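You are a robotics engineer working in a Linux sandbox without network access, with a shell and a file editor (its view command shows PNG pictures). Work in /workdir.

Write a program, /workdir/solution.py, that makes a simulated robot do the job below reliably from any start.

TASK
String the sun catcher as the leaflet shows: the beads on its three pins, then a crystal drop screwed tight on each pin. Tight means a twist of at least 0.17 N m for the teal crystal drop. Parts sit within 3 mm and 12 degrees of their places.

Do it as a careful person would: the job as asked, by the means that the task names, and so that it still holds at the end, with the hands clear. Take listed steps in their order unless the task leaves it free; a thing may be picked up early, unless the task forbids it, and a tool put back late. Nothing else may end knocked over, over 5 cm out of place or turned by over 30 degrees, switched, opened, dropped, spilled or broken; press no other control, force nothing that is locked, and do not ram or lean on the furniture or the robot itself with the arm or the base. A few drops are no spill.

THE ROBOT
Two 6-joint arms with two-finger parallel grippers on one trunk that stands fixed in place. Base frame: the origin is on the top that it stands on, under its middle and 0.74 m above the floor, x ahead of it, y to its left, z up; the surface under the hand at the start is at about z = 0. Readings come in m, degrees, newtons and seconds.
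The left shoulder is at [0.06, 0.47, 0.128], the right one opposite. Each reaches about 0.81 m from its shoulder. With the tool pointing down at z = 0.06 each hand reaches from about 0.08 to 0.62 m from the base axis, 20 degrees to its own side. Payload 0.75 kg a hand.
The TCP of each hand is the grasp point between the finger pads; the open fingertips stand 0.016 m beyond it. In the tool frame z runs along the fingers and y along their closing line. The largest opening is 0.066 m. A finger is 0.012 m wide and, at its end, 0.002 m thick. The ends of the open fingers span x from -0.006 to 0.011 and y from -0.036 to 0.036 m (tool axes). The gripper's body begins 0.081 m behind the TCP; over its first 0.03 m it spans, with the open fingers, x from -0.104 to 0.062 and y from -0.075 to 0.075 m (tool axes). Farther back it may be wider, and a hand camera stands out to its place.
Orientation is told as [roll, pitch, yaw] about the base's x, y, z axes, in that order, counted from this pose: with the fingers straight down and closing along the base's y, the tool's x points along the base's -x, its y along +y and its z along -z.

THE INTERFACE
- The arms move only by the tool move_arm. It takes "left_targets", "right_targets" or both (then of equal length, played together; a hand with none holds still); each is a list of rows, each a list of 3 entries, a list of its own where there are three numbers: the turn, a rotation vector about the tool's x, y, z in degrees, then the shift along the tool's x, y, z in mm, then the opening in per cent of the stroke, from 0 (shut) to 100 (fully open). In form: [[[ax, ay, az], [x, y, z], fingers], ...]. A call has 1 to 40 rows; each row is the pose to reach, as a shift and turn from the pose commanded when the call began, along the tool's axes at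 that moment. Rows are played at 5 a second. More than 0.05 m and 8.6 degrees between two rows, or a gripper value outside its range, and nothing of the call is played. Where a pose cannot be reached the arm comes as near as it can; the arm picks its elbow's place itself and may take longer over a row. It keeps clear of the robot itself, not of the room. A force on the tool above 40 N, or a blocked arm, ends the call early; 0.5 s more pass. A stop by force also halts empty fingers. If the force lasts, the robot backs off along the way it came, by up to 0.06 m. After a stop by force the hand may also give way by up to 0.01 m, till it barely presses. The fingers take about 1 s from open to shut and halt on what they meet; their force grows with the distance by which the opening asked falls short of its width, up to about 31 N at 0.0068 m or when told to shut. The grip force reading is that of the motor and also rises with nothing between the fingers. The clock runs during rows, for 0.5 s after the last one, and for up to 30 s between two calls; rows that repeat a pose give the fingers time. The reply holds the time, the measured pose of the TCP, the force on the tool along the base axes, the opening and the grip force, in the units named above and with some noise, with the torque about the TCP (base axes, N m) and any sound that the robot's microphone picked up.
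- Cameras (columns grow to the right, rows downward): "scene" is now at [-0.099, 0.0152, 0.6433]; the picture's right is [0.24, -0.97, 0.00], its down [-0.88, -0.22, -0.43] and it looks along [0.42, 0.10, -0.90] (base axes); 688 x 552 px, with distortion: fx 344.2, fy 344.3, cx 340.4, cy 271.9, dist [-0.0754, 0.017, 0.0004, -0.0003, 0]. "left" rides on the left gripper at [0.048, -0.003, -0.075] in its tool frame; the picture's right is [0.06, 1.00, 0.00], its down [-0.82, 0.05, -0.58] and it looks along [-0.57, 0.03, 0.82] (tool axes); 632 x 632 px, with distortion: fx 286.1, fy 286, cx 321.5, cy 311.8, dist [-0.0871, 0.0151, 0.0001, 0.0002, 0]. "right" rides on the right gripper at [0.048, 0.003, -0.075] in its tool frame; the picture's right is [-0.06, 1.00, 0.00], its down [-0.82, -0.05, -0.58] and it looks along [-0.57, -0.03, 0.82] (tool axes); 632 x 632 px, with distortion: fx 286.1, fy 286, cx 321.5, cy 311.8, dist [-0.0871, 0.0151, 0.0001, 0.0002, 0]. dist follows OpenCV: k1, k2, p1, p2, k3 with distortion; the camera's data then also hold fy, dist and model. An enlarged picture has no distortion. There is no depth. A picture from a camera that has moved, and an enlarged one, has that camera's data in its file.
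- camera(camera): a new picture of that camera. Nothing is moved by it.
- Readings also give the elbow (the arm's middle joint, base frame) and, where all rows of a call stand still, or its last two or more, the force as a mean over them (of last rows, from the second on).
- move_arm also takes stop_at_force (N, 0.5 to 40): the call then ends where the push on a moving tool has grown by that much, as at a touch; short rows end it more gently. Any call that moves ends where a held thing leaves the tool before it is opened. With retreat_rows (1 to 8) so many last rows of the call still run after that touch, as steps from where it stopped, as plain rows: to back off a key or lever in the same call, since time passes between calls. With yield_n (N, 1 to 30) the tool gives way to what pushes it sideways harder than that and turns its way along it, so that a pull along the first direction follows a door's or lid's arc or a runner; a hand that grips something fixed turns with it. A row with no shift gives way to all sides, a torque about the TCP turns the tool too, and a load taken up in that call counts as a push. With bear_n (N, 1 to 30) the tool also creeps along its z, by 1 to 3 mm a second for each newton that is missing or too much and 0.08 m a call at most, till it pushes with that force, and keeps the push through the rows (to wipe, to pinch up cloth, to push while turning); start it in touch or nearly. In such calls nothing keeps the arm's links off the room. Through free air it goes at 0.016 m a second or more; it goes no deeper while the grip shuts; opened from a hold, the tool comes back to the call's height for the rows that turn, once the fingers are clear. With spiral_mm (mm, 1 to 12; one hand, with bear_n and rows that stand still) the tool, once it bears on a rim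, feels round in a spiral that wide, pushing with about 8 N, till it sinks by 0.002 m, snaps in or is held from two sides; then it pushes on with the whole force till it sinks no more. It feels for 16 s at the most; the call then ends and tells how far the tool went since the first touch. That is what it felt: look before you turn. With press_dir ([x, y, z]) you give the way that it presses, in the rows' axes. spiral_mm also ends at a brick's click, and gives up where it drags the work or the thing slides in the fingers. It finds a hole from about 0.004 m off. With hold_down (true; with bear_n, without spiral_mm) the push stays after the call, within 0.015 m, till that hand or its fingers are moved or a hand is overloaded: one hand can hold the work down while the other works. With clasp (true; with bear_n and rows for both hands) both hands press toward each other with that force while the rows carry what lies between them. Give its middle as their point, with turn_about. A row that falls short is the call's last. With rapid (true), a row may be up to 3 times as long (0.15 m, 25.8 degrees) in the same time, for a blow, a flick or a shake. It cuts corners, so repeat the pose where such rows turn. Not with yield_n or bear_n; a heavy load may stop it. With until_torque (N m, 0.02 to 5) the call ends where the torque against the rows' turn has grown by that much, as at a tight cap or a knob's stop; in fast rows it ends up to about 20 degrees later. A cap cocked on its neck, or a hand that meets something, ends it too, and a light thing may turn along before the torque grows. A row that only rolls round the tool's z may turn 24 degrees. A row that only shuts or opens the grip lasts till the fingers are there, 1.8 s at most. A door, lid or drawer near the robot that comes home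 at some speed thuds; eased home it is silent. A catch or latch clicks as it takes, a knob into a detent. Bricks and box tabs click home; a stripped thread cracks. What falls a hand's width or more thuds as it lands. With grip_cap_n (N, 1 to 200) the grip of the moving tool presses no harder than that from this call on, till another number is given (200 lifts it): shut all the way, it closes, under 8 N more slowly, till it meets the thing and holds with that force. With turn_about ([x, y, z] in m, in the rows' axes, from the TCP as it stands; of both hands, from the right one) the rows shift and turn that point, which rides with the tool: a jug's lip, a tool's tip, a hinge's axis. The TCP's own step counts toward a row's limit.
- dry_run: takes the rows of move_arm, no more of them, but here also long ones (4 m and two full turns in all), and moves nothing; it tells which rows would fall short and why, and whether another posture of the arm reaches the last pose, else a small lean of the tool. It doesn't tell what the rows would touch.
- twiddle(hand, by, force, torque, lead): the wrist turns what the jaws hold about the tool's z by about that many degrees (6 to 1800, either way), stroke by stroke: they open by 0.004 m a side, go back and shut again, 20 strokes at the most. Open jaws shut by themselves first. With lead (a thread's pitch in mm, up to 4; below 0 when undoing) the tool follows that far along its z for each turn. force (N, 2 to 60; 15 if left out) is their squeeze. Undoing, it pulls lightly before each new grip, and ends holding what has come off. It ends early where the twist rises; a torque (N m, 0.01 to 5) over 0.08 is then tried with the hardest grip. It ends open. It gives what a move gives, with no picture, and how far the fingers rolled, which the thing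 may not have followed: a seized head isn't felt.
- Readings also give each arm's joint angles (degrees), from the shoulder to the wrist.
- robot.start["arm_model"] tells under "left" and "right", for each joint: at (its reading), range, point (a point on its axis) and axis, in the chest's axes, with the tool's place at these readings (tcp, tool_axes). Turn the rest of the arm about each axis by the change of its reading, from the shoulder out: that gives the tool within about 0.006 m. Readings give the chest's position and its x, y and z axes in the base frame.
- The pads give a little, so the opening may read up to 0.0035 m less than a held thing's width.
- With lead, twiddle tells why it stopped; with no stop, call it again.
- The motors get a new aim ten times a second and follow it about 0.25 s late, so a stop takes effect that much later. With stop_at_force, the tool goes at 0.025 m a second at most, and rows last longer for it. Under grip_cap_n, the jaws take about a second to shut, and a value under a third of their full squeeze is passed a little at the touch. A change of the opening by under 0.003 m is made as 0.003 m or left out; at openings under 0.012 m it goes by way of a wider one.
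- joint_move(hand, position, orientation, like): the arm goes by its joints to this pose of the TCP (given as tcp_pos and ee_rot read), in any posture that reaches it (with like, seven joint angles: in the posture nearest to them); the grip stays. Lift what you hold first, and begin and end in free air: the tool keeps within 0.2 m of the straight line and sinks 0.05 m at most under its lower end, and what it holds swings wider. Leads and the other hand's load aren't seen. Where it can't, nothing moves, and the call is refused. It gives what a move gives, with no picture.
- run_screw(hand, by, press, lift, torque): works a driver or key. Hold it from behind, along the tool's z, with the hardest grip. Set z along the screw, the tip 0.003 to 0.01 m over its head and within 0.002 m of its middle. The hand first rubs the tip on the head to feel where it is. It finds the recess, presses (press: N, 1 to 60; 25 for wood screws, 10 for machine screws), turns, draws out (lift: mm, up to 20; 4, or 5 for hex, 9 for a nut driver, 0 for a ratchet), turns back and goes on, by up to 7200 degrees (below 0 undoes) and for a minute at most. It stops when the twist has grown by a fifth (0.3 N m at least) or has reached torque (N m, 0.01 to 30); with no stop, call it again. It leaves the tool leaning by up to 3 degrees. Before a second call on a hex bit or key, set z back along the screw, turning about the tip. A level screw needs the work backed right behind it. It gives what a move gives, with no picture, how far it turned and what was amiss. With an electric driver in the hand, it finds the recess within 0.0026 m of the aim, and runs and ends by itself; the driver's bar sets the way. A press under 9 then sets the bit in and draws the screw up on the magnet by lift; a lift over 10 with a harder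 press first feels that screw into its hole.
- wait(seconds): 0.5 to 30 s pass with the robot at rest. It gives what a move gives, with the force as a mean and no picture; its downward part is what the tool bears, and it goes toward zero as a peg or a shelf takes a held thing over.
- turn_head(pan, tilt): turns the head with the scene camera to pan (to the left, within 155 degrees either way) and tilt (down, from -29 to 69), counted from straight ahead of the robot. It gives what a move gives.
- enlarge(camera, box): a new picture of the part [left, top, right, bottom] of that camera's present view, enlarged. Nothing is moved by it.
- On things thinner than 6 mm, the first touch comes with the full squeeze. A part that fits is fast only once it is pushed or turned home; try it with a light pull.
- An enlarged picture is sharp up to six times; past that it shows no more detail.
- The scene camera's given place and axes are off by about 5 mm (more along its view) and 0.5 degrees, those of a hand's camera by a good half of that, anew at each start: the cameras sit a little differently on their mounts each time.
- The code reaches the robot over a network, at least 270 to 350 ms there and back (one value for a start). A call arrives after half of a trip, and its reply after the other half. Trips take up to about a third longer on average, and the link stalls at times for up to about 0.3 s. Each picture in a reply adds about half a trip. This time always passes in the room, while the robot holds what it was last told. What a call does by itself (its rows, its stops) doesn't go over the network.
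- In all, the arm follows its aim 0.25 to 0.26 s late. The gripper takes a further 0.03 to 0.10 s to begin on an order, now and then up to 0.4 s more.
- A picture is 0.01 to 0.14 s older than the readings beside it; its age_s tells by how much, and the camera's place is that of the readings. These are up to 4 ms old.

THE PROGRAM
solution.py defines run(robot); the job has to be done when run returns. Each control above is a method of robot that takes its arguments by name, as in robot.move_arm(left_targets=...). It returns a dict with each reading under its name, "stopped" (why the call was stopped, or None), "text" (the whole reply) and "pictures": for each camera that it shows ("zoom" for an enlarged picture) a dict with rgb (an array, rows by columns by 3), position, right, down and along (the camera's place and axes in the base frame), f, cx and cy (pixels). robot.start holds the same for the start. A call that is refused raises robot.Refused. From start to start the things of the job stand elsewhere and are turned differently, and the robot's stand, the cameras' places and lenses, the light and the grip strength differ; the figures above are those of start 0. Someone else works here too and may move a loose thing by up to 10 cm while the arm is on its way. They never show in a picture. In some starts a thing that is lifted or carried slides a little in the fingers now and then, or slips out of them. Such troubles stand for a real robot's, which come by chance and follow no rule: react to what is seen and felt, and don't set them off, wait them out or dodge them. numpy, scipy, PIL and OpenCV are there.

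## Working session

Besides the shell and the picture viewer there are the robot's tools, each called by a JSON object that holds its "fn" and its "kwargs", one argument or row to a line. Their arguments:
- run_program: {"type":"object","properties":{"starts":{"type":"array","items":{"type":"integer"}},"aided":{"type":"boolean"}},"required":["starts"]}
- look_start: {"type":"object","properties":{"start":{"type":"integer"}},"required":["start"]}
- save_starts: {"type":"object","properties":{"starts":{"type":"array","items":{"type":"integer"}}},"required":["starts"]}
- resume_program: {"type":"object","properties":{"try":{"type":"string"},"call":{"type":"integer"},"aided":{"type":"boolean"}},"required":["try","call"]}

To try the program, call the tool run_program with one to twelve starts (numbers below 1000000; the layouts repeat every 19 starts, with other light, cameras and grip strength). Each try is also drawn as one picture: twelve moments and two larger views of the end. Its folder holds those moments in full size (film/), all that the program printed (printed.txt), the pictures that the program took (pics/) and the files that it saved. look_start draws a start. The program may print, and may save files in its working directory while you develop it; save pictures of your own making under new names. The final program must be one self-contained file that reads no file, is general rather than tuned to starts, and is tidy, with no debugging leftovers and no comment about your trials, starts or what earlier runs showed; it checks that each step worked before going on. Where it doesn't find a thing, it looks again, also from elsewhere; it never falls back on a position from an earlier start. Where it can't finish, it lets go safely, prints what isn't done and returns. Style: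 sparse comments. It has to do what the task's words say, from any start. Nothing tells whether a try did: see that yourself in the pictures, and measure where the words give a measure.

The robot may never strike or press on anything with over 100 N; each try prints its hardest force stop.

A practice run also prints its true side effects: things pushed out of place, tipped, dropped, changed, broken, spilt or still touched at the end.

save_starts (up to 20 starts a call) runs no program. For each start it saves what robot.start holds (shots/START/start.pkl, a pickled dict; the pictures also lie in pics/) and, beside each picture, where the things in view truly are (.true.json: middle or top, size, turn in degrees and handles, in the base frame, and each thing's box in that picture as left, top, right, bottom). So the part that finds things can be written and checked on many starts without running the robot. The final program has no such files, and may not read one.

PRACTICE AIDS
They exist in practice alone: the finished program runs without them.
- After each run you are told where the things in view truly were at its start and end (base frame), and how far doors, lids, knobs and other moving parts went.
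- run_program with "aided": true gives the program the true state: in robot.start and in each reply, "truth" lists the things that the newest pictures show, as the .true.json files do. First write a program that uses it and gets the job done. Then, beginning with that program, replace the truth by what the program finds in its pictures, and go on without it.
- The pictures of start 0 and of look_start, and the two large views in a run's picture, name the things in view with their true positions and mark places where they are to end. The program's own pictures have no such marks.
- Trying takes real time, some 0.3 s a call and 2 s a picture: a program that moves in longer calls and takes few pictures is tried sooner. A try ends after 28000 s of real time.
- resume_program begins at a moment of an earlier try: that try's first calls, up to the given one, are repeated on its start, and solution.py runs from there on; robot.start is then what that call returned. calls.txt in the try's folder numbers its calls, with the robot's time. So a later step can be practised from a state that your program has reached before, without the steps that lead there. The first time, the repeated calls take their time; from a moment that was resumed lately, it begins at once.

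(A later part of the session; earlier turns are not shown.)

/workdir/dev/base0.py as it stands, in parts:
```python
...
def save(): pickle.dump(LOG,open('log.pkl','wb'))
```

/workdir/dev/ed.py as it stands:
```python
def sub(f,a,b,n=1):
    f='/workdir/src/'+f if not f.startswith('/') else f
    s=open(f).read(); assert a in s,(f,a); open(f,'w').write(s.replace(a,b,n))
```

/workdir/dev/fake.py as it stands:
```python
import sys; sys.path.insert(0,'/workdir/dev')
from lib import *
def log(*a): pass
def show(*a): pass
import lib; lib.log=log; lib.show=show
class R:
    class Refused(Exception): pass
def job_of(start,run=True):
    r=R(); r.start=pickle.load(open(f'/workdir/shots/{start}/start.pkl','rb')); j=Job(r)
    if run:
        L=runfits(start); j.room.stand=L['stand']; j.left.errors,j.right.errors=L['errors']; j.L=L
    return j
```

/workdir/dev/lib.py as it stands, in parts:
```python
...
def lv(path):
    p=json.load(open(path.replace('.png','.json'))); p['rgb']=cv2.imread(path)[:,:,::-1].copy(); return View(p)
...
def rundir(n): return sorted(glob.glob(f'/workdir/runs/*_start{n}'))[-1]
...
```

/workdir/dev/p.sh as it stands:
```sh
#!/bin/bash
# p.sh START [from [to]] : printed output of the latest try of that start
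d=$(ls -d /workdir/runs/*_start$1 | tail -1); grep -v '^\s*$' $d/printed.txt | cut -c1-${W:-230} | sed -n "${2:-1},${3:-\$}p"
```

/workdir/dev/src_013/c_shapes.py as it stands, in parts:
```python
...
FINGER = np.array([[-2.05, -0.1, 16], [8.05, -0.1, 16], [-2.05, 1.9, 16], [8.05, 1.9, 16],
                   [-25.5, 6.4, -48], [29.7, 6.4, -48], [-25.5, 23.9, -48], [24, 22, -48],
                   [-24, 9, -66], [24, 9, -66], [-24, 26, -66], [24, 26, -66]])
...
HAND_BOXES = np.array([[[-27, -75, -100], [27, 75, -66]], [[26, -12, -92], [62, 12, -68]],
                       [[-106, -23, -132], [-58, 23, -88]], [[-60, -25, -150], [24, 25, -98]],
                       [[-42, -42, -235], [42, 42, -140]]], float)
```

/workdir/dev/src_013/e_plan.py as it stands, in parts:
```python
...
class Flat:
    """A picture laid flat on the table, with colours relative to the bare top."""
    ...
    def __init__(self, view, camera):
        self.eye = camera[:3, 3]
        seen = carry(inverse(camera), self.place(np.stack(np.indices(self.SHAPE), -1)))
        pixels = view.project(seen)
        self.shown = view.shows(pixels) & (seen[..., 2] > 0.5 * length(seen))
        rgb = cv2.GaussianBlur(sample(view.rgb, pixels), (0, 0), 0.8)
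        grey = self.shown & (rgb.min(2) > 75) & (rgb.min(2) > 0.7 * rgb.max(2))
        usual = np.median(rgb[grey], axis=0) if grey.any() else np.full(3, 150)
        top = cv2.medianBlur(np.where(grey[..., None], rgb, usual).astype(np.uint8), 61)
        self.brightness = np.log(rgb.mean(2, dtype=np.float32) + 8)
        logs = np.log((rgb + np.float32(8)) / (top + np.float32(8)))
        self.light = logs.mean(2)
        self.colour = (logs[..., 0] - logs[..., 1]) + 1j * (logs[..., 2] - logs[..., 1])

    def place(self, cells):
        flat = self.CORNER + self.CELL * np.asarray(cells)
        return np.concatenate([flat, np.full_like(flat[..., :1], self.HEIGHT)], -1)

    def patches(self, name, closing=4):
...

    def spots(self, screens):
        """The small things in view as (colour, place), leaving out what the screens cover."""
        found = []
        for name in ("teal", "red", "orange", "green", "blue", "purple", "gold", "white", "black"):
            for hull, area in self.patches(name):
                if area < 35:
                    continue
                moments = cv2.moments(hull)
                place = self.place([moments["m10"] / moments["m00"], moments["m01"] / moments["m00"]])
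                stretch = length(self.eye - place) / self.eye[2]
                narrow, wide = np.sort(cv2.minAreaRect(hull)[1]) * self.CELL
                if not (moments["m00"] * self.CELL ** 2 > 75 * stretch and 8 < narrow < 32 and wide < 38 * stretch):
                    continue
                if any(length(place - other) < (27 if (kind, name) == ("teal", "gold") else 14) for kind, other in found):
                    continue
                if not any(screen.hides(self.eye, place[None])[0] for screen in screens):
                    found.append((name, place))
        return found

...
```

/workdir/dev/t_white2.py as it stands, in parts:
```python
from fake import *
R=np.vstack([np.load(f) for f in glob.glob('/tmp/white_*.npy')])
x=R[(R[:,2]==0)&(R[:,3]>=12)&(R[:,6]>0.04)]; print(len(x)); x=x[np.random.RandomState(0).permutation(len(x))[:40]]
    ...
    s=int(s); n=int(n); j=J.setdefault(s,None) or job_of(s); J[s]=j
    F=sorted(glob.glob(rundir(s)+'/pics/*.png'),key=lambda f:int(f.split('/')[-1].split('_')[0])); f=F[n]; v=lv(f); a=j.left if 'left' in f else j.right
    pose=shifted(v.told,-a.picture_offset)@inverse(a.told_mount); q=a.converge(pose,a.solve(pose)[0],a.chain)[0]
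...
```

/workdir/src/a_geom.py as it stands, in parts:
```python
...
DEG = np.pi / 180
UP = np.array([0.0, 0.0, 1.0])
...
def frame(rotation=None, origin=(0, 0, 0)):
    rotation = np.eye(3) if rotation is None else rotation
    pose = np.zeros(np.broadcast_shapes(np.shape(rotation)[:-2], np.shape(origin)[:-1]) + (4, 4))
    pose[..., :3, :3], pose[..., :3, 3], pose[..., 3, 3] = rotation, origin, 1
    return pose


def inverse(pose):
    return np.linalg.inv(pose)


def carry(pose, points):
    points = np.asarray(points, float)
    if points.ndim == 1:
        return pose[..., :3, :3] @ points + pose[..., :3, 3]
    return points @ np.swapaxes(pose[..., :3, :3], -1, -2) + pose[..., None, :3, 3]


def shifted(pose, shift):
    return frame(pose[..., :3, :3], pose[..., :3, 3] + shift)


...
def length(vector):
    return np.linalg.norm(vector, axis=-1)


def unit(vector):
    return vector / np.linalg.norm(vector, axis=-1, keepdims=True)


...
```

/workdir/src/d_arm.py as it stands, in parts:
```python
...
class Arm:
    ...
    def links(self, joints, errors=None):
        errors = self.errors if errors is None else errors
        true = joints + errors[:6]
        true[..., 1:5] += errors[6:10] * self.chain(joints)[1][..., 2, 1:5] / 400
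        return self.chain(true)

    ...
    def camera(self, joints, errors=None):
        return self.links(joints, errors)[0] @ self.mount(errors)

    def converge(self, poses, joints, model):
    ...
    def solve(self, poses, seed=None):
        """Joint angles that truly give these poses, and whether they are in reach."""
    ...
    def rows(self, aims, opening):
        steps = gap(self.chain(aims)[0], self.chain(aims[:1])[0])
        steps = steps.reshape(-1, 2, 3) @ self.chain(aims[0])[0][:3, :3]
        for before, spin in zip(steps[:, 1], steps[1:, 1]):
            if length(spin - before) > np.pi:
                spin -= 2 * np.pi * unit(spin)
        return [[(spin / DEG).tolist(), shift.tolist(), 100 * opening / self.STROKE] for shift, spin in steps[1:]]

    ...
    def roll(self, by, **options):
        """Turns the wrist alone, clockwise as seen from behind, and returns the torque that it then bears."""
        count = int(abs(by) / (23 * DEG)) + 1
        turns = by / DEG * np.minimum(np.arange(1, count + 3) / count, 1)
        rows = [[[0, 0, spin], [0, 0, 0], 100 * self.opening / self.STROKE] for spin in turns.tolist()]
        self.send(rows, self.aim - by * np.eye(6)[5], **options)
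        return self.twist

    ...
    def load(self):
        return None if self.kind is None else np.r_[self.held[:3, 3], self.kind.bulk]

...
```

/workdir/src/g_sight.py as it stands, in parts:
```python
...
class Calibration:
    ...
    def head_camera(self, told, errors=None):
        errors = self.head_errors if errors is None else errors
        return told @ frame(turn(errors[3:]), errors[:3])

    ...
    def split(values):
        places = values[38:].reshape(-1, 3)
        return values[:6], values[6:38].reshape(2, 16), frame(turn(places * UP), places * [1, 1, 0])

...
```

View /workdir/view/a.png

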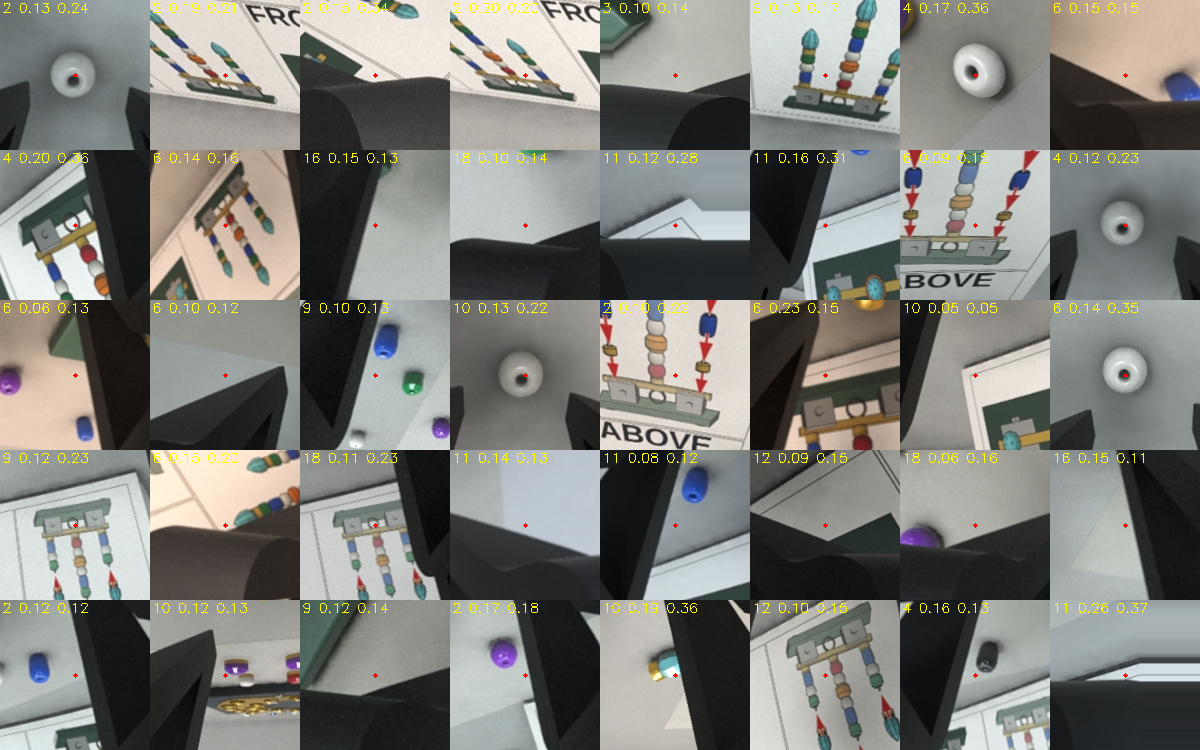

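```bash
cd /workdir/dev && python3 - <<'EOF'
from ed import sub
sub('e_plan.py','''        logs = np.log((rgb + np.float32(8))''','''        self.edginess = cv2.dilate(np.hypot(*np.gradient(self.brightness)) / self.CELL, np.ones((4, 4)))
        logs = np.log((rgb + np.float32(8))''')
sub('e_plan.py','''    def spots(self, screens):''','''    def edged(self, hull):
        """Whether a patch has an edge all round, which a patch of light lacks."""
        rim = cv2.ellipse2Poly(*(tuple(int(round(n)) for n in pair) for pair in self.box(hull)), 0, 360, 15)
        return True

    def spots(self, screens):''') if 0 else None
EOF
cat > t_white3.py <<'EOF'
from fake import *
R=np.vstack([np.load(f) for f in glob.glob('/tmp/white_*.npy')])
out=[]; J={}
import itertools,sys
keys=sorted({(int(r[0]),int(r[1])) for r in R})[int(sys.argv[1])::2]
for s,n in keys:
    j=J.setdefault(s,None) or job_of(s); J[s]=j
    F=sorted(glob.glob(rundir(s)+'/pics/*.png'),key=lambda f:int(f.split('/')[-1].split('_')[0])); f=F[n]; v=lv(f); a=j.left if 'left' in f else j.right
    if 'scene' in f: cam=j.calibration.head_camera(v.told,j.L['head'])
    else:
        pose=shifted(v.told,-a.picture_offset)@inverse(a.told_mount); cam=a.camera(a.converge(pose,a.solve(pose)[0],a.chain)[0])
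    fl=Flat(v,cam); P=[(h,ar) for h,ar in fl.patches('white') if ar>=35]
    for r in R[(R[:,0]==s)&(R[:,1]==n)]:
        if not P: continue
        h,ar=min(P,key=lambda e:length(fl.place(e[0].mean(0))[:2]-r[4:6]))
        if length(fl.place(h.mean(0))[:2]-r[4:6])>12: continue
        rim=np.linspace(h,np.roll(h,1,0),4,endpoint=False).reshape(-1,2)
        m=np.zeros(fl.SHAPE,np.uint8); cv2.polylines(m,[h[:,::-1].copy()],True,1); e=fl.edginess[m>0]
        out.append([*r[:6],*np.percentile(e,[15,30,50]),r[7]])
np.save(f'/tmp/w3_{sys.argv[1]}.npy',np.array(out))
EOF
(timeout 560 python3 t_white3.py 0 & timeout 560 python3 t_white3.py 1; wait); python3 - <<'EOF'
import numpy as np,glob
np.set_printoptions(suppress=True,linewidth=200,precision=3)
R=np.vstack([np.load(f) for f in glob.glob('/tmp/w3_*.npy')])
for head in (1,0):
    for nm,m in (('true',R[:,3]<12),('other',(R[:,3]>=12)&(R[:,4]<490)&(R[:,5]>-330))):
        x=R[m&(R[:,2]==head)]; print('head' if head else 'hand',nm,len(x))
        for c in (6,7,8):
            if len(x): print('  ',np.percentile(x[:,c],[0,5,25,50,60,70,80,90,100]))
EOF
```

```text
head true 103
   [0.044 0.053 0.062 0.067 0.07  0.072 0.074 0.08  0.095]
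   [0.05  0.058 0.066 0.071 0.073 0.076 0.078 0.086 0.097]
   [0.061 0.062 0.07  0.074 0.077 0.079 0.086 0.093 0.107]
head other 27
   [0.003 0.005 0.008 0.021 0.027 0.03  0.037 0.072 0.074]
   [0.004 0.023 0.089 0.098 0.098 0.1   0.104 0.106 0.11 ]
   [0.01  0.065 0.1   0.111 0.115 0.126 0.127 0.128 0.129]
hand true 75
   [0.048 0.062 0.081 0.102 0.111 0.119 0.125 0.146 0.176]
   [0.052 0.072 0.091 0.112 0.121 0.128 0.14  0.155 0.182]
   [0.063 0.082 0.107 0.129 0.133 0.147 0.151 0.16  0.194]
hand other 272
   [0.002 0.003 0.004 0.005 0.006 0.008 0.013 0.061 0.219]
   [0.002 0.003 0.005 0.008 0.009 0.014 0.032 0.112 0.311]
   [0.003 0.004 0.006 0.014 0.022 0.067 0.128 0.188 0.475]
```

```bash
cd /workdir && W=175 dev/p.sh 16 | grep -E "^dry|Trouble|^plan blue" | sed -E 's/left hand would fall short: //; s/the arm would meet the robot.s body; //' | cut -c1-110 | awk '/^dry/{n++; if(n<=2) print; next} {if(n) print "   ("n" dry)"; n=0; print}' | head -44; echo; for s in 9 10 2; do W=130 dev/p.sh $s | grep -A3 -B2 -E "neither hand can get at a (gold|white)|right arm has no" | grep -vE "^  #|stand change"| cut -c1-330; done
```

```text
dry row 4, 6 (row 4: short by 0.014 m and 0.0 degrees; no clear postu
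dry row 3, 4, 5, 6 (row 3: short by 0.01 m and 1.0 degrees; no clear 
   (18 dry)
Trouble: neither hand can get at a blue part.
plan blue [123.1 135.3   8. ] left 0.06 [ 78.7   6.1 117.    2.2  56.3 -13.2] t 325.1
plan blue [120.6 133.1   9.5] left 0.0 [ 79.2   6.4 116.6   2.2  56.3 -12.7] t 332.2
dry row 4, 5, 6 (row 4: short by 0.012 m and 0.0 degrees; no clear po
dry row 3, 4, 5, 6 (row 3: short by 0.009 m and 2.0 degrees; no clear
   (18 dry)
plan blue [130.  370.9   8. ] left 26.93 [ 64.   -7.3 142.3  -3.7  78.1 170. ] t 454.1
dry row 1, 2, 3, 4, 5, 6 (row 1: short by 0.001 m and 25.0 degrees; n
dry row 1, 2, 3, 4, 5, 6 (row 1: short by 0.0 m and 16.0 degrees; no 
   (35 dry)
Trouble: neither hand can get at a blue part.
plan blue [332.3  97.8   8. ] left 0.02 [53.2 26.1 86.3  2.2 66.9 -8.7] t 484.9
plan blue [328.   95.3   9.2] left 0.09 [53.8 26.1 86.5  2.2 66.7 -8.1] t 492.2
Trouble: the left arm has no clear way.
Trouble: the left arm has no clear way.
Trouble: the left arm has no clear way.
dry row 5, 6 (row 5: short by 0.029 m and 1.0 degrees; no clear postu
dry row 3, 4, 5, 6 (row 3: short by 0.007 m and 1.0 degrees; no clear
   (6 dry)
plan blue [127.5 366.7  10.3] left 20.27 [ 57.9   1.5 137.3   1.2  82.8  -3.5] t 718.3
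dry row 4, 5, 6 (row 4: short by 0.016 m and 0.0 degrees; no clear po
dry row 2, 3, 4, 5, 6 (row 2: short by 0.001 m and 10.0 degrees; no c
   (10 dry)
plan blue [127.6 366.6   9.7] left 23.62 [ 63.3 -16.5 146.6  -2.1  71.1 -11.4] t 727.4
plan blue [220.3 330.4   9.5] left 0.48 [ 40.4 -16.5 142.7   2.2  53.2  -6.5] t 756.0
plan blue [220.1 330.4   9.8] left 0.44 [ 40.5 -16.5 142.7   2.2  53.3  -6.4] t 759.1
Trouble: a white part is not where it was seen.
Trouble: the right arm was stopped: stopped in row 4 (right hand): the force on the tool passed its limit at 4
Trouble: the right arm has no clear way.
Trouble: the right arm has no clear way.
Trouble: the right arm has no clear way.
Trouble: the right arm has no clear way.
Trouble: the right arm has no clear way.
Trouble: the right arm has no clear way.
Trouble: the right arm has no clear way.
Trouble: the right arm has no clear way.
Trouble: the right arm has no clear way.

 top [ 0.   0.5 -0.9] 28.96
Trouble: neither hand can get at a gold part.
map [281.   58.5] teal:485,-178 teal:351,341 teal:173,386 red:352,-418 orange:234,-357 green:389,3 green:235,-414 blue:386,139 pur
 top [ 1.3  0.3 -0.1] 4.63
Trouble: neither hand can get at a gold part.
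map [289.1  61.9] teal:350,-190 teal:181,-44 teal:75,116 red:361,-414 orange:244,-353 green:403,135 green:244,-410 blue:409,-255 p
 at [ 551.5 -200.7    6.7] dz -1.18 tilt 0.55
Trouble: neither hand can get at a white part.
map [282.3  59.3] teal:293,273 teal:228,-118 teal:112,356 red:354,-417 orange:237,-356 green:237,-413 green:150,61 purple:355,-353
plan white [ 551.5 -200.7    6.7] right 12.6 [28.  48.  47.8  2.2 82.9 41. ] t 761.2
Trouble: the right arm has no clear way.
map [282.3  59.3] teal:293,273 teal:228,-118 teal:112,356 red:354,-417 orange:237,-356 green:237,-413 green:150,61 purple:355,-354
```

```bash
cd /workdir && head -c 1800 dev/exp7.py; echo ------; head -c 1500 dev/exp8.py; echo -----; head -c 1500 dev/t_dry4.py; ls runs/014_start1 runs/016_start2 runs/016_start9 | head -30; python3 - <<'EOF'
import pickle
s=pickle.load(open('/workdir/shots/0/start.pkl','rb')); m=s['arm_model']['left']
for k in m: print(k,m[k])
EOF
```

```text
def run(robot):
    job=Job(robot)
    job.persist(job.prepare)
    job.persist(job.string,0,1)
    keep=job.room.things; job.room.things=[t for t in keep if t.name!='white']; job.search(WHITE)
    job.room.strung=[list(s) for s in STRINGS]
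    job.persist(job.screw,0)
    job.tight.clear(); job.persist(job.screw,0)
    job.stand_back(); print(job.undone())
------

def run(robot):
    import re
    job=Job(robot); job.park(job.right); job.park(job.left)
    rng=np.random.default_rng(int(job.left.home[0]*1e6)%1000); out=[]
    for arm in job.arms:
        job.travel(arm,arm.solve(frame(pointing_down(-0.7*arm.sign),[230,230*arm.sign,240]))[0]); n=0
        while n<(260 if arm is job.left else 60):
            post=rng.random()<0.4
            c=np.array([0,0,0.]) if post else arm.shoulder*[1,1,0]
            a=(rng.uniform(-50,130) if post else rng.uniform(-110,10))*DEG*arm.sign
            z=rng.uniform(8,70) if rng.random()<0.75 else rng.uniform(70,240)
            R=pointing_down(rng.uniform(-180,180)*DEG,rng.uniform(-46,48)*DEG*(rng.random()<0.8))
            r=np.linspace(250,30,38) if post else np.linspace(300,80,38)
            poses=frame(R,c+np.outer(r,[np.cos(a),np.sin(a),0])+z*UP)
            q,f=arm.solve(poses[0])
            if not f or abs(q[5])>150*DEG: continue
            Q=[q]
            for p in poses[1:]:
                q,f=arm.solve(p,Q[-1])
                if not f or np.abs(q-Q[-1]).max()>0.3: break
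                Q.append(q)
            if len(Q)<12: continue
            Q=np.array(Q); n+=1
            try: text=robot.dry_run(**{arm.side+"_targets":arm.rows(np.vstack([arm.aim,(arm.aim+Q[0])/2,Q]),36)})["text"]
            except robot.Refused as e: text="refused "+str(e)
            out.append((arm.side,post,Q,text[:500]))
    pickle.dump(out,open('dry.pkl','wb'))
-----
exec(open('/workdir/dev/t_dry.py').read().split("if __name__")[0])
D,why=load(); L=[];S=[];Qs=[]
for a,p,Q,first in D:
    if p or first is None: continue
    q=(Q[first]+Q[first-1])/2; T,_,P=a.links(q)
    s=a.shoulder; f=unit((P[4]-s)*[1,1,0]); 
    B=frame(np.c_[f,np.cross(UP,f),UP],s*[1,1,0]); L.append(inverse(B)@T); S.append(carry(inverse(B),P[2])); Qs.append(q)
T=np.array(L); E=np.array(S); Ti=inverse(T); Qs=np.array(Qs)/DEG
def hand(local):
    beside=local.copy(); beside[...,1]=np.abs(local[...,1])-18
    g=[(beside@FINGER_PLANES[:,:3].T+FINGER_PLANES[:,3]).max(-1)]
    for low,high in HAND_BOXES: g.append(length(np.maximum(np.maximum(low-local,local-high),0)))
    return np.stack(g,-1)
def gaps(v):
    B=v.reshape(-1,4); B=np.vstack([B,B*[1,-1,1,1]]); return hand(carry(Ti,B[:,:3]))-B[:,3,None]
rng=np.random.default_rng(0)
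for K in (1,2,3):
    best=None
    for k in range(8):
        v0=np.c_[rng.normal(0,20,K),rng.uniform(0,30,K),rng.uniform(0,140,K),rng.uniform(60,110,K)].ravel()
        r=least_squares(lambda v:np.r_[gaps(v).min((1,2)),0.01*(v-v0)],v0,loss='soft_l1',f_scale=2)
        if best is None or r.cost<best.cost: best=r
    g=gaps(best.x); print(best.x.reshape(-1,4).round(),np.bincount(g.min(1).argmin(1))); m=g.min((1,2)); print(np.percentile(m,[0,1,5,25,50,75,95,99,100]).round(1))
    w=g.min(1).argmin(1); print([np.median(m[w==i]).round(1) for i in set(w)])
o=np.argsort(-m)[:10]; print(np.c_[m[o],Qs[o,1:],T[o,:3,3]].round())
runs/014_start1:
calls.txt
film
film.png
pics
printed.txt
solution.py

runs/016_start2:
calls.txt
dry.pkl
film
film.png
log.pkl
pics
printed.txt
solution.py

runs/016_start9:
calls.txt
dry.pkl
film
film.png
log.pkl
pics
printed.txt
solution.py
at [50.89, 11.45, 0.01, 77.19, 0.08, 92.59, 50.63]
range [[-175.0, 175.0], [-104.0, 70.0], [0.0, 0.0], [2.0, 178.0], [-175.0, 175.0], [-105.0, 126.0], [-175.0, 175.0]]
point [[0.06, 0.47, -0.048], [0.06, 0.47, 0.0], [0.06, 0.47, 0.0], [0.1344, 0.3785, 0.2823], [0.2605, 0.2234, 0.287], [0.3236, 0.1458, 0.2894], [0.322, 0.1474, 0.1847]]
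axis [[0.0, 0.0, -1.0], [0.7759, 0.6308, 0.0], [0.0, 0.0, 0.0], [0.7759, 0.6308, 0.0], [-0.6306, 0.7757, -0.0239], [0.776, 0.6308, -0.0014], [0.0146, -0.0157, 0.9998]]
slides [False, False, False, False, False, False, False]
tcp [0.3207, 0.1489, 0.0897]
tool_axes [[-0.9999, 0.0037, 0.0139], [0.0039, 0.9999, 0.0156], [-0.0138, 0.0157, -0.9998]]
```

```bash
cd /workdir/dev && cat t_dry.py | head -30; timeout 500 python3 t_dry4.py 2>&1 | tail -32
```

```text
exec(open('/workdir/dev/lib.py').read())
import re,collections
def load():
    out=[]; why=collections.Counter()
    for s in (2,9):
        A=dict(zip(('left','right'),arms(s)))
        for side,post,Q,text in pickle.load(open(f'/workdir/runs/016_start{s}/dry.pkl','rb')):
            m=re.search(r'fall short: row ([0-9, ]+)[^(]*\(row \d+: ([^;]*)',text)
            if not m: why[text[:40]]+=1; first=None
            else:
                why[m.group(2)]+=1; first=int(m.group(1).split(',')[0])-2
                if 'body' not in m.group(2): 
                    if first>0: out.append((A[side],post,Q[:first],None))
                    continue
                if first<=0: why['early']+=1; continue
            out.append((A[side],post,Q,first))
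    return out,why
if __name__=='__main__':
    D,why=load(); print(why)
    room=Room(); B=room.balls()
    for post in (0,1):
        rows=[]
        for a,p,Q,first in D:
            if p!=post: continue
            c=clearance(a,Q,36,B); T=a.tool(Q)
            if first is None: continue
            cen=np.zeros(2) if post else a.shoulder[:2]
            rows.append([c[first],length(T[first,:2,3]-cen),T[first,2,3],*(Q[first,1:]/DEG)])
        rows=np.array(rows); print('post',post,len(rows)); print(np.percentile(rows,[0,5,25,50,75,95,100],axis=0).round(0))
        print(rows[np.argsort(-rows[:,0])[:12]].round(0))
[[ 57. -24.  60.  52.]] [145 150  23  20   0   1]
[-25.5 -21.5 -13.5  -6.2  -0.1   6.   17.9  37.2  72. ]
[np.float64(3.0), np.float64(-1.1), np.float64(-3.6), np.float64(-7.0), np.float64(-1.4)]
[[129.  25. 111.  -0.]
 [ 21.  40.  31.  79.]] [132 172   9  15  10   1]
[-16.6 -12.2  -7.7  -1.5   0.1   0.9   8.5  27.   48.1]
[np.float64(-1.3), np.float64(0.1), np.float64(0.1), np.float64(0.1), np.float64(0.2), np.float64(0.1)]
[[-25.  55.   7. 115.]
 [ 47.  25.  40.  57.]
 [129.  26. 111.  -0.]] [138 166   7  17  11]
[-15.8 -11.1  -6.1  -1.4   0.1   0.9   6.9  13.   23.3]
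[np.float64(-1.2), np.float64(0.1), np.float64(0.1), np.float64(0.1), np.float64(0.1)]
[[  23.  -53.  160.   42.   82. -106.   66.  133.  121.]
 [  15.  -55.  149.    0.   86.   58.   89.   -0.  128.]
 [  14.  -68.  146.   27.  108.  -99.   12.  -88.  179.]
 [  13.  -45.  160.   17.   48.  135.  161.  -43.   68.]
 [  13.  -41.  154.  -28.   77.  114.  101.   91.  102.]
 [  12.  -68.  149.  -28.  102.  -87.   28.   91.  165.]
 [  12.  -46.  153.   20.   70.  -84.  128.  -63.  104.]
 [  12.  -22.  154.   38.   69. -132.  120.  115.   69.]
 [  11.   -8.  153.  -51.   57.  139.  162.  130.   37.]
 [   9.  -36.  155.  -13.   58. -104.  150.   38.   66.]]
```

```bash
cd /workdir && python3 - <<'EOF'
import cv2,glob
F=sorted(glob.glob('runs/017_start16/pics/*scene*.png')); im=cv2.imread(F[2]); print(F[:4])
a=cv2.resize(im[230:480,0:300],None,fx=3,fy=3,interpolation=cv2.INTER_CUBIC); a=(255*(a/255)**0.6).astype('uint8')
cv2.imwrite('view/a.png',a)
EOF
```

```text
['runs/017_start16/pics/000_scene.png', 'runs/017_start16/pics/007_scene.png', 'runs/017_start16/pics/042_scene.png', 'runs/017_start16/pics/1132_scene.png']
```

View /workdir/view/a.png

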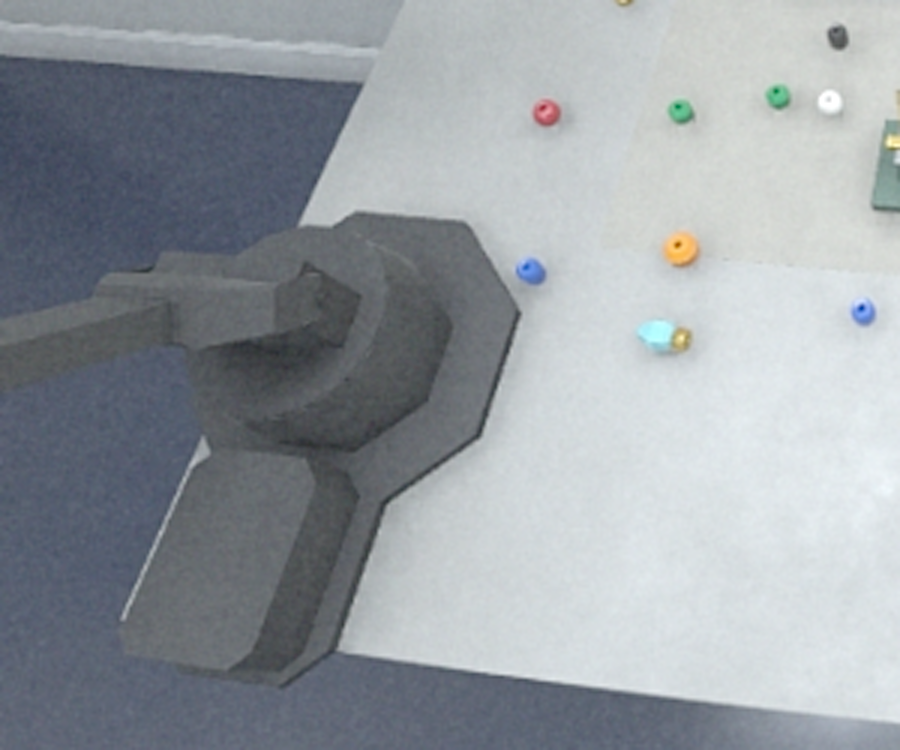

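```bash
cd /workdir/dev && cat > t_dry5.py <<'EOF'
exec(open('/workdir/dev/t_dry.py').read().split("if __name__")[0])
D,why=load(); rows=[]
for a,p,Q,first in D:
    if p: continue
    k=first if first is not None else len(Q)-1
    q=Q[k]; T,_,P=a.links(q); s=a.shoulder; d=(T[:3,3]-s)*[1,1,0]; f=unit(d)
    rows.append([first is not None,length(d),T[2,3],np.degrees(np.arcsin(-T[:3,2]@f)),np.degrees(np.arcsin(T[:3,2]@np.cross(UP,f))),*(q[1:]/DEG),np.degrees(np.arctan2(d[1],d[0]))*a.sign])
R=np.array(rows); print(len(R),R[:,0].sum())
x=R[(R[:,2]<75)&(R[:,3]>18)]; print('hit r z inward side j2 j3 j4 j5 j6 azim'); print(x[np.argsort(x[:,3])].round(0).astype(int)[-62:])
EOF
python3 t_dry5.py
```

```text
409 339.0
hit r z inward side j2 j3 j4 j5 j6 azim
[[   1  116   36   20   -4  -17  151    3   66    6  -81]
 [   1  145   55   20   33   -4  142   20   78   20  -15]
 [   1  139   18   20   26   -1  146  -17   67  -18  -75]
 [   1  134   67   20   15  -16  144   10   76   18 -106]
 [   1  128   71   20   10  -19  145   -6   76  -13    9]
 [   1  116   11   24    9   -7  151   -6   62   -8  -67]
 [   1  122   24   24  -12   -8  149    8   66   11  -79]
 [   1  122   52   24   -4  -15  147   -2   73   -4 -105]
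 [   1  128   52   26   11  -11  145   -7   74  -10  -47]
 [   1  128   45   27   22   -5  144   12   76   14  -86]
 [   1  134   43   27  -20   -5  143   12   75   14  -75]
 [   1  122   58   27   -9  -13  145    5   77    8  -25]
 [   1  128   54   31   -8   -8  142    5   77    6    8]
 [   1  116   18   31   15   -1  146   -8   69   -8  -52]
 [   1  139   39   32   26    4  139  -14   79  -12  -16]
 [   1  128   30   33   22    3  142  -11   76  -10  -71]
 [   1  116   25   34   -2   -2  146    1   71    1  -45]
 [   1  122   60   35   -5   -7  141    3   81    3  -75]
 [   1  134   41   39  -21    6  138   10   82    9  -27]
 [   1  122   65   39    7   -4  140   -3   84   -4    1]
 [   1  110   25   40    4    2  144    2   74    1  -17]
 [   1  116   23   40   11    5  142   -5   75   -5  -32]]
```

```bash
cd /workdir/dev && cat > t_dry6.py <<'EOF'
exec(open('/workdir/dev/t_dry.py').read().split("if __name__")[0])
D,why=load(); L=[];S=[];Qs=[];W=[];AZ=[]
for a,p,Q,first in D:
    if p or first is None: continue
    q=(Q[first]+Q[first-1])/2; T,_,P=a.links(q); s=a.shoulder
    B=frame(None,s*[1,1,0]); L.append(inverse(B)@T); S.append(carry(inverse(B),P)); Qs.append(q)
T=np.array(L); P=np.array(S); Qs=np.array(Qs)/DEG
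def surf(lo,hi):
    g=np.stack(np.meshgrid(*[np.linspace(a,b,5) for a,b in zip(lo,hi)]),-1).reshape(-1,3); return g
fing=np.vstack([np.linspace(FINGER[:4],FINGER[4:8],6).reshape(-1,3),FINGER[8:]])+[0,18,0]; fing=np.vstack([fing,fing*[1,-1,1]])
parts=[fing[fing[:,2]>-12],fing[fing[:,2]<=-12]]+[surf(*b) for b in HAND_BOXES]
X=[carry(T,p) for p in parts]
def cone(x,r0,r1,h):
    r=length(x[...,:2]); z=x[...,2]; side=(r-(r0+(r1-r0)*z/h))*np.cos(np.arctan2(r0-r1,h)); top=z-h
    return np.where((side>0)&(top>0),np.hypot(r-r1,top),np.maximum(side,top)).min(1)
def caps(x,a,b):
    d=(b-a)[:,None]; o=x-a[:,None]; t=np.clip((o*d).sum(-1)/(d*d).sum(-1),0,1); return length(o-t[...,None]*d).min(1)
def gaps(v):
    return np.stack([np.stack([cone(x,*v[:3])-m for x,m in zip(X,v[4:11])],1),np.stack([caps(x,P[:,1],P[:,2])-v[3]-m for x,m in zip(X,v[4:11])],1)],1)
rng=np.random.default_rng(0); best=None
for k in range(8):
    v0=np.r_[rng.uniform(90,120),rng.uniform(70,110),rng.uniform(80,170),rng.uniform(25,60),np.zeros(7)]
    r=least_squares(lambda v:np.r_[gaps(v).min((1,2)),0.02*(v-v0),0.1*v[4:]],v0,loss='soft_l1',f_scale=2)
    if best is None or r.cost<best.cost: best=r
print(best.x.round(1)); g=gaps(best.x); m=g.min((1,2)); w=g.reshape(len(g),-1).argmin(1); print(np.bincount(w,minlength=14).reshape(2,7)); print(np.percentile(m,[0,1,5,25,50,75,95,99,100]).round(1))
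low=T[:,2,3]<75
for k in set(w): print(divmod(k,7),(w==k).sum(),np.percentile(m[w==k],[5,50,95]).round(1))
EOF
timeout 550 python3 t_dry6.py
```

```text
[-1475.4   155.1    98.2    46.1     2.7     0.8    -0.6    -0.2    -0.8    -0.    -14.1]
[[ 27 131 102  41  15   7   0]
 [  2   1  10   1   1   0   1]]
[-10.5  -5.6  -1.9  -0.7  -0.1   0.7   3.3   9.1  13.7]
(np.int64(0), np.int64(0)) 27 [-4.  -0.4  4.3]
(np.int64(0), np.int64(1)) 131 [-1.8 -0.2  3.8]
(np.int64(0), np.int64(2)) 102 [-1.  -0.   1.4]
(np.int64(0), np.int64(3)) 41 [-1.4  0.2  1.9]
(np.int64(0), np.int64(4)) 15 [-1.2  0.2  2. ]
(np.int64(0), np.int64(5)) 7 [-0.7  0.2  0.6]
(np.int64(1), np.int64(0)) 2 [6.7 8.  9.4]
(np.int64(1), np.int64(1)) 1 [-0.8 -0.8 -0.8]
(np.int64(1), np.int64(2)) 10 [-9.5 -0.  11.4]
(np.int64(1), np.int64(3)) 1 [-6.8 -6.8 -6.8]
(np.int64(1), np.int64(4)) 1 [-6.2 -6.2 -6.2]
(np.int64(1), np.int64(6)) 1 [-0.1 -0.1 -0.1]
```

```bash
cd /workdir/dev && python3 - <<'EOF'
s=open('t_dry6.py').read()
s=s[:s.index('rng=np.random')]+'''
rng=np.random.default_rng(0); best=None
lo=np.r_[60,40,40,15,np.full(7,-30)]; hi=np.r_[150,150,260,90,np.full(7,30)]
for k in range(6):
    v0=np.r_[rng.uniform(90,120),rng.uniform(70,110),rng.uniform(80,170),rng.uniform(25,60),np.zeros(7)]
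    r=least_squares(lambda v:np.r_[gaps(v).min((1,2)),0.02*(v-v0),0.1*v[4:]],v0,loss='soft_l1',f_scale=2,bounds=(lo,hi))
    print(r.cost,r.x.round())
    if best is None or r.cost<best.cost: best=r
'''+s[s.index('print(best.x'):]
open('t_dry6.py','w').write(s)
EOF
timeout 550 python3 t_dry6.py
```

```text
1581.8316481484458 [ 60. 150. 116.  68. -17. -14. -23. -23. -26. -16. -30.]
1580.9879806839806 [ 60. 150. 116.  68. -17. -14. -23. -23. -26. -16. -30.]
1581.306867832936 [ 60. 150. 116.  68. -17. -14. -23. -23. -26. -16. -30.]
3096.7367449540875 [125.  96. 119.  52. -20.   6.  -6. -12. -13.  -1. -20.]
1580.5072613961718 [ 60. 150. 116.  68. -17. -14. -22. -23. -26. -15. -30.]
1581.3173243889646 [ 60. 150. 116.  68. -17. -14. -23. -23. -26. -15. -30.]
[ 60.  150.  116.1  68.4 -17.1 -14.  -22.4 -23.3 -25.6 -15.1 -30. ]
[[ 18 157 113  16   7   9   0]
 [  0   7  10   0   1   0   1]]
[-12.  -10.7  -6.9  -3.   -0.2   2.9   7.2  13.8  18. ]
(np.int64(0), np.int64(0)) 18 [-6.7  0.3  4.4]
(np.int64(0), np.int64(1)) 157 [-7.4 -0.3  6.2]
(np.int64(0), np.int64(2)) 113 [-6.3 -0.1  5.6]
(np.int64(0), np.int64(3)) 16 [-6.2 -0.5 12.8]
(np.int64(0), np.int64(4)) 7 [-6.1  0.8  5.5]
(np.int64(0), np.int64(5)) 9 [-5.7  0.2  7. ]
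(np.int64(1), np.int64(1)) 7 [-4.2  0.7 10.2]
(np.int64(1), np.int64(2)) 10 [-10.   -0.5  10.9]
(np.int64(1), np.int64(4)) 1 [-3.7 -3.7 -3.7]
(np.int64(1), np.int64(6)) 1 [-6.5 -6.5 -6.5]
```

```bash
cd /workdir/dev && cat > t_dry7.py <<'EOF'
exec(open('/workdir/dev/t_dry.py').read().split("if __name__")[0])
import sys
D,why=load(); L=[];S=[];Qs=[];L2=[];S2=[]
for a,p,Q,first in D:
    if p or first is None or first<3: continue
    s=a.shoulder; B=inverse(frame(None,s*[1,1,0]))
    for q,l,z in (((Q[first]+Q[first-1])/2,L,S),(Q[first-3],L2,S2)):
        T,_,P=a.links(q); l.append(B@T); z.append(carry(B,P))
    Qs.append(Q[first])
T,P,T2,P2,Qs=map(np.array,(L,S,L2,S2,Qs))
def caps(x,a,b):
    d=(b-a)[:,None]; o=x-a[:,None]; t=np.clip((o*d).sum(-1)/(d*d).sum(-1),0,1); return length(o-t[...,None]*d)
def gaps(v,T,P):
    B=v[4:].reshape(-1,4); B=np.vstack([B,B*[1,-1,1,1]]); x=carry(T,B[:,:3]); o=np.zeros((len(T),3))
    return np.stack([caps(x,o+v[0]*UP,o+v[1]*UP)-v[2],caps(x,P[:,1],P[:,2])-v[3]],1)-B[:,3]
rng=np.random.default_rng(int(sys.argv[1]))
for K in (2,4,6):
    best=None
    for k in range(6):
        c=np.c_[rng.normal(0,25,K),rng.uniform(0,50,K),np.linspace(0,-170,K),rng.uniform(10,40,K)]
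        v0=np.r_[0,rng.uniform(60,140),rng.uniform(80,100),40,c.ravel()]
        f=lambda v:np.r_[gaps(v,T,P).min((1,2)),np.minimum(gaps(v,T2,P2).min((1,2))-6,0),0.01*(v-v0)]
        r=least_squares(f,v0,loss='soft_l1',f_scale=2,max_nfev=80)
        if best is None or r.cost<best.cost: best=r
    v=best.x; g=gaps(v,T,P); m=g.min((1,2)); print(K,round(best.cost),v[:4].round(),'\n',v[4:].reshape(-1,4).round().tolist()); print(np.percentile(m,[0,1,5,25,50,75,95,99,100]).round(1)); w=g.reshape(len(g),-1).argmin(1); print(np.bincount(w,minlength=4*K).reshape(2,2,K).sum(1).tolist())
EOF
timeout 550 python3 t_dry7.py 0
```

```text
2 3082 [  0.  28. 112.  43.] 
 [[-0.0, 37.0, -37.0, 30.0], [-8.0, 21.0, -94.0, 58.0]]
[-16.7 -13.2  -9.6  -3.4   0.5   5.7  13.7  27.8  43.2]
[[228, 93], [13, 5]]
4 2515 [ 0. 38. 97. 31.] 
 [[12.0, 17.0, -0.0, 15.0], [0.0, 57.0, -88.0, 40.0], [-2.0, 35.0, -52.0, 49.0], [-107.0, 30.0, -127.0, 3.0]]
[-18.  -11.9  -8.8  -3.3   0.4   4.4  11.7  23.7  40. ]
[[37, 46, 228, 14], [0, 2, 11, 1]]
6 2343 [  0.  34. 100.  33.] 
 [[21.0, 23.0, 12.0, -0.0], [0.0, 40.0, -42.0, 39.0], [-25.0, 9.0, -68.0, 30.0], [-3.0, 39.0, -74.0, 51.0], [-83.0, 10.0, -129.0, 29.0], [38.0, -0.0, -102.0, 36.0]]
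[-14.6 -13.1  -8.5  -3.7   0.5   4.6  10.4  14.3  29.4]
[[34, 155, 0, 108, 14, 12], [0, 10, 0, 5, 1, 0]]
```

```bash
cd /workdir && W=130 dev/p.sh 12 | grep -B3 -A3 "teal part is not where" | grep -v "head sh"; echo; W=130 dev/p.sh 11 | grep -B5 -A3 "teal part is not where" | grep -vE "head sh|stand change|held|^dry"; cd dev; cat > t_g.py <<'EOF'
from fake import *
for s in (2,9,11,14):
    j=job_of(s); l=j.left
    for f in j.L['fits']:
        if f['tag']=='teal' and f['pose'] is not None and f['widths'][0]>30:
            l.errors=f['errors'][0]; P=l.camera(f['joints'])@f['pose']; d=P[:2,3]-[60,470]
            if length(d)<175: print(s,f['n'],P[:3,3],'r',length(d).round(),'radial',np.degrees(np.arctan2(d[1],d[0])).round(),'heading',np.degrees(np.arctan2(P[1,2],P[0,2])).round())
EOF
python3 t_g.py
```

```text
 down [ 0.9 -1.1  0.9] 89.64 [2.1 0.2 2.6]
plan teal [400.9 268.9  10.9] left 16.64 [ 44.5  34.8  82.8 -26.   96.  140.6] t 1135.4
  # 163 teal sh 0.09 rim 0.00 m 0.07 n 29 [-5.4 10.7 -3.5] [-95.2 -79.9   3.1]
Trouble: a teal part is not where it was seen.
stand change [0. 0. 0.] [ 0. -0. -0.]
map [286.5  67.6] teal:265,267 teal:158,-115 red:361,-413 orange:243,-353 green:244,-410 purple:362,-350 purple:347,-60 purple:304

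  # 170 teal sh 0.86 rim 0.00 m 1.16 n 616 [0.  0.  0.1] [0.  0.1 0.1]
 down [1.5 0.3 1.3] 90.29 [-0.9 -3.5  0.2]
plan teal [371.5 120.3  11.4] left 17.99 [ 57.1  11.8 122.7 -77.2  16.1  96.1] t 1284.3
  # 171 teal sh 0.01 rim 0.00 m 0.05 n 32 [5.9 2.1 2.1] [ 74.5 -45.2  71.8]
Trouble: a teal part is not where it was seen.
map [234.2  59.8] teal:474,297 teal:151,381 red:313,-415 orange:195,-356 green:196,-413 purple:313,-351 purple:295,-62 purple:256,
--
  # 176 teal sh 0.95 rim 0.00 m 1.18 n 700 [ 0.  -0.   0.1] [  3.  -27.6 -35.4]
 down [ 1.3 -1.8  3.5] 90.55 [-1.4  2.1  2.6]
plan teal [401.4 268.2  13.4] left 16.64 [ 20.1   1.9 135.9  74.7  21.   80.2] t 1396.7
  # 177 teal sh 0.13 rim 0.00 m 0.14 n 32 [ 5.1  8.5 -4.8] [ -4.7  -6.9 -22.6]
Trouble: a teal part is not where it was seen.
map [234.2  59.8] teal:579,407 teal:151,381 red:313,-415 orange:195,-356 green:196,-413 purple:313,-351 purple:295,-62 purple:256,
2 141 [105.12 352.21  10.64] r 126.0 radial -69.0 heading 5.0
9 131 [167.19 378.33   9.93] r 141.0 radial -41.0 heading 47.0
11 164 [151.35 380.94  10.  ] r 128.0 radial -44.0 heading 7.0
14 133 [136.71 329.44   9.83] r 160.0 radial -61.0 heading 180.0
14 134 [136.38 328.99   9.91] r 160.0 radial -62.0 heading 179.0
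```

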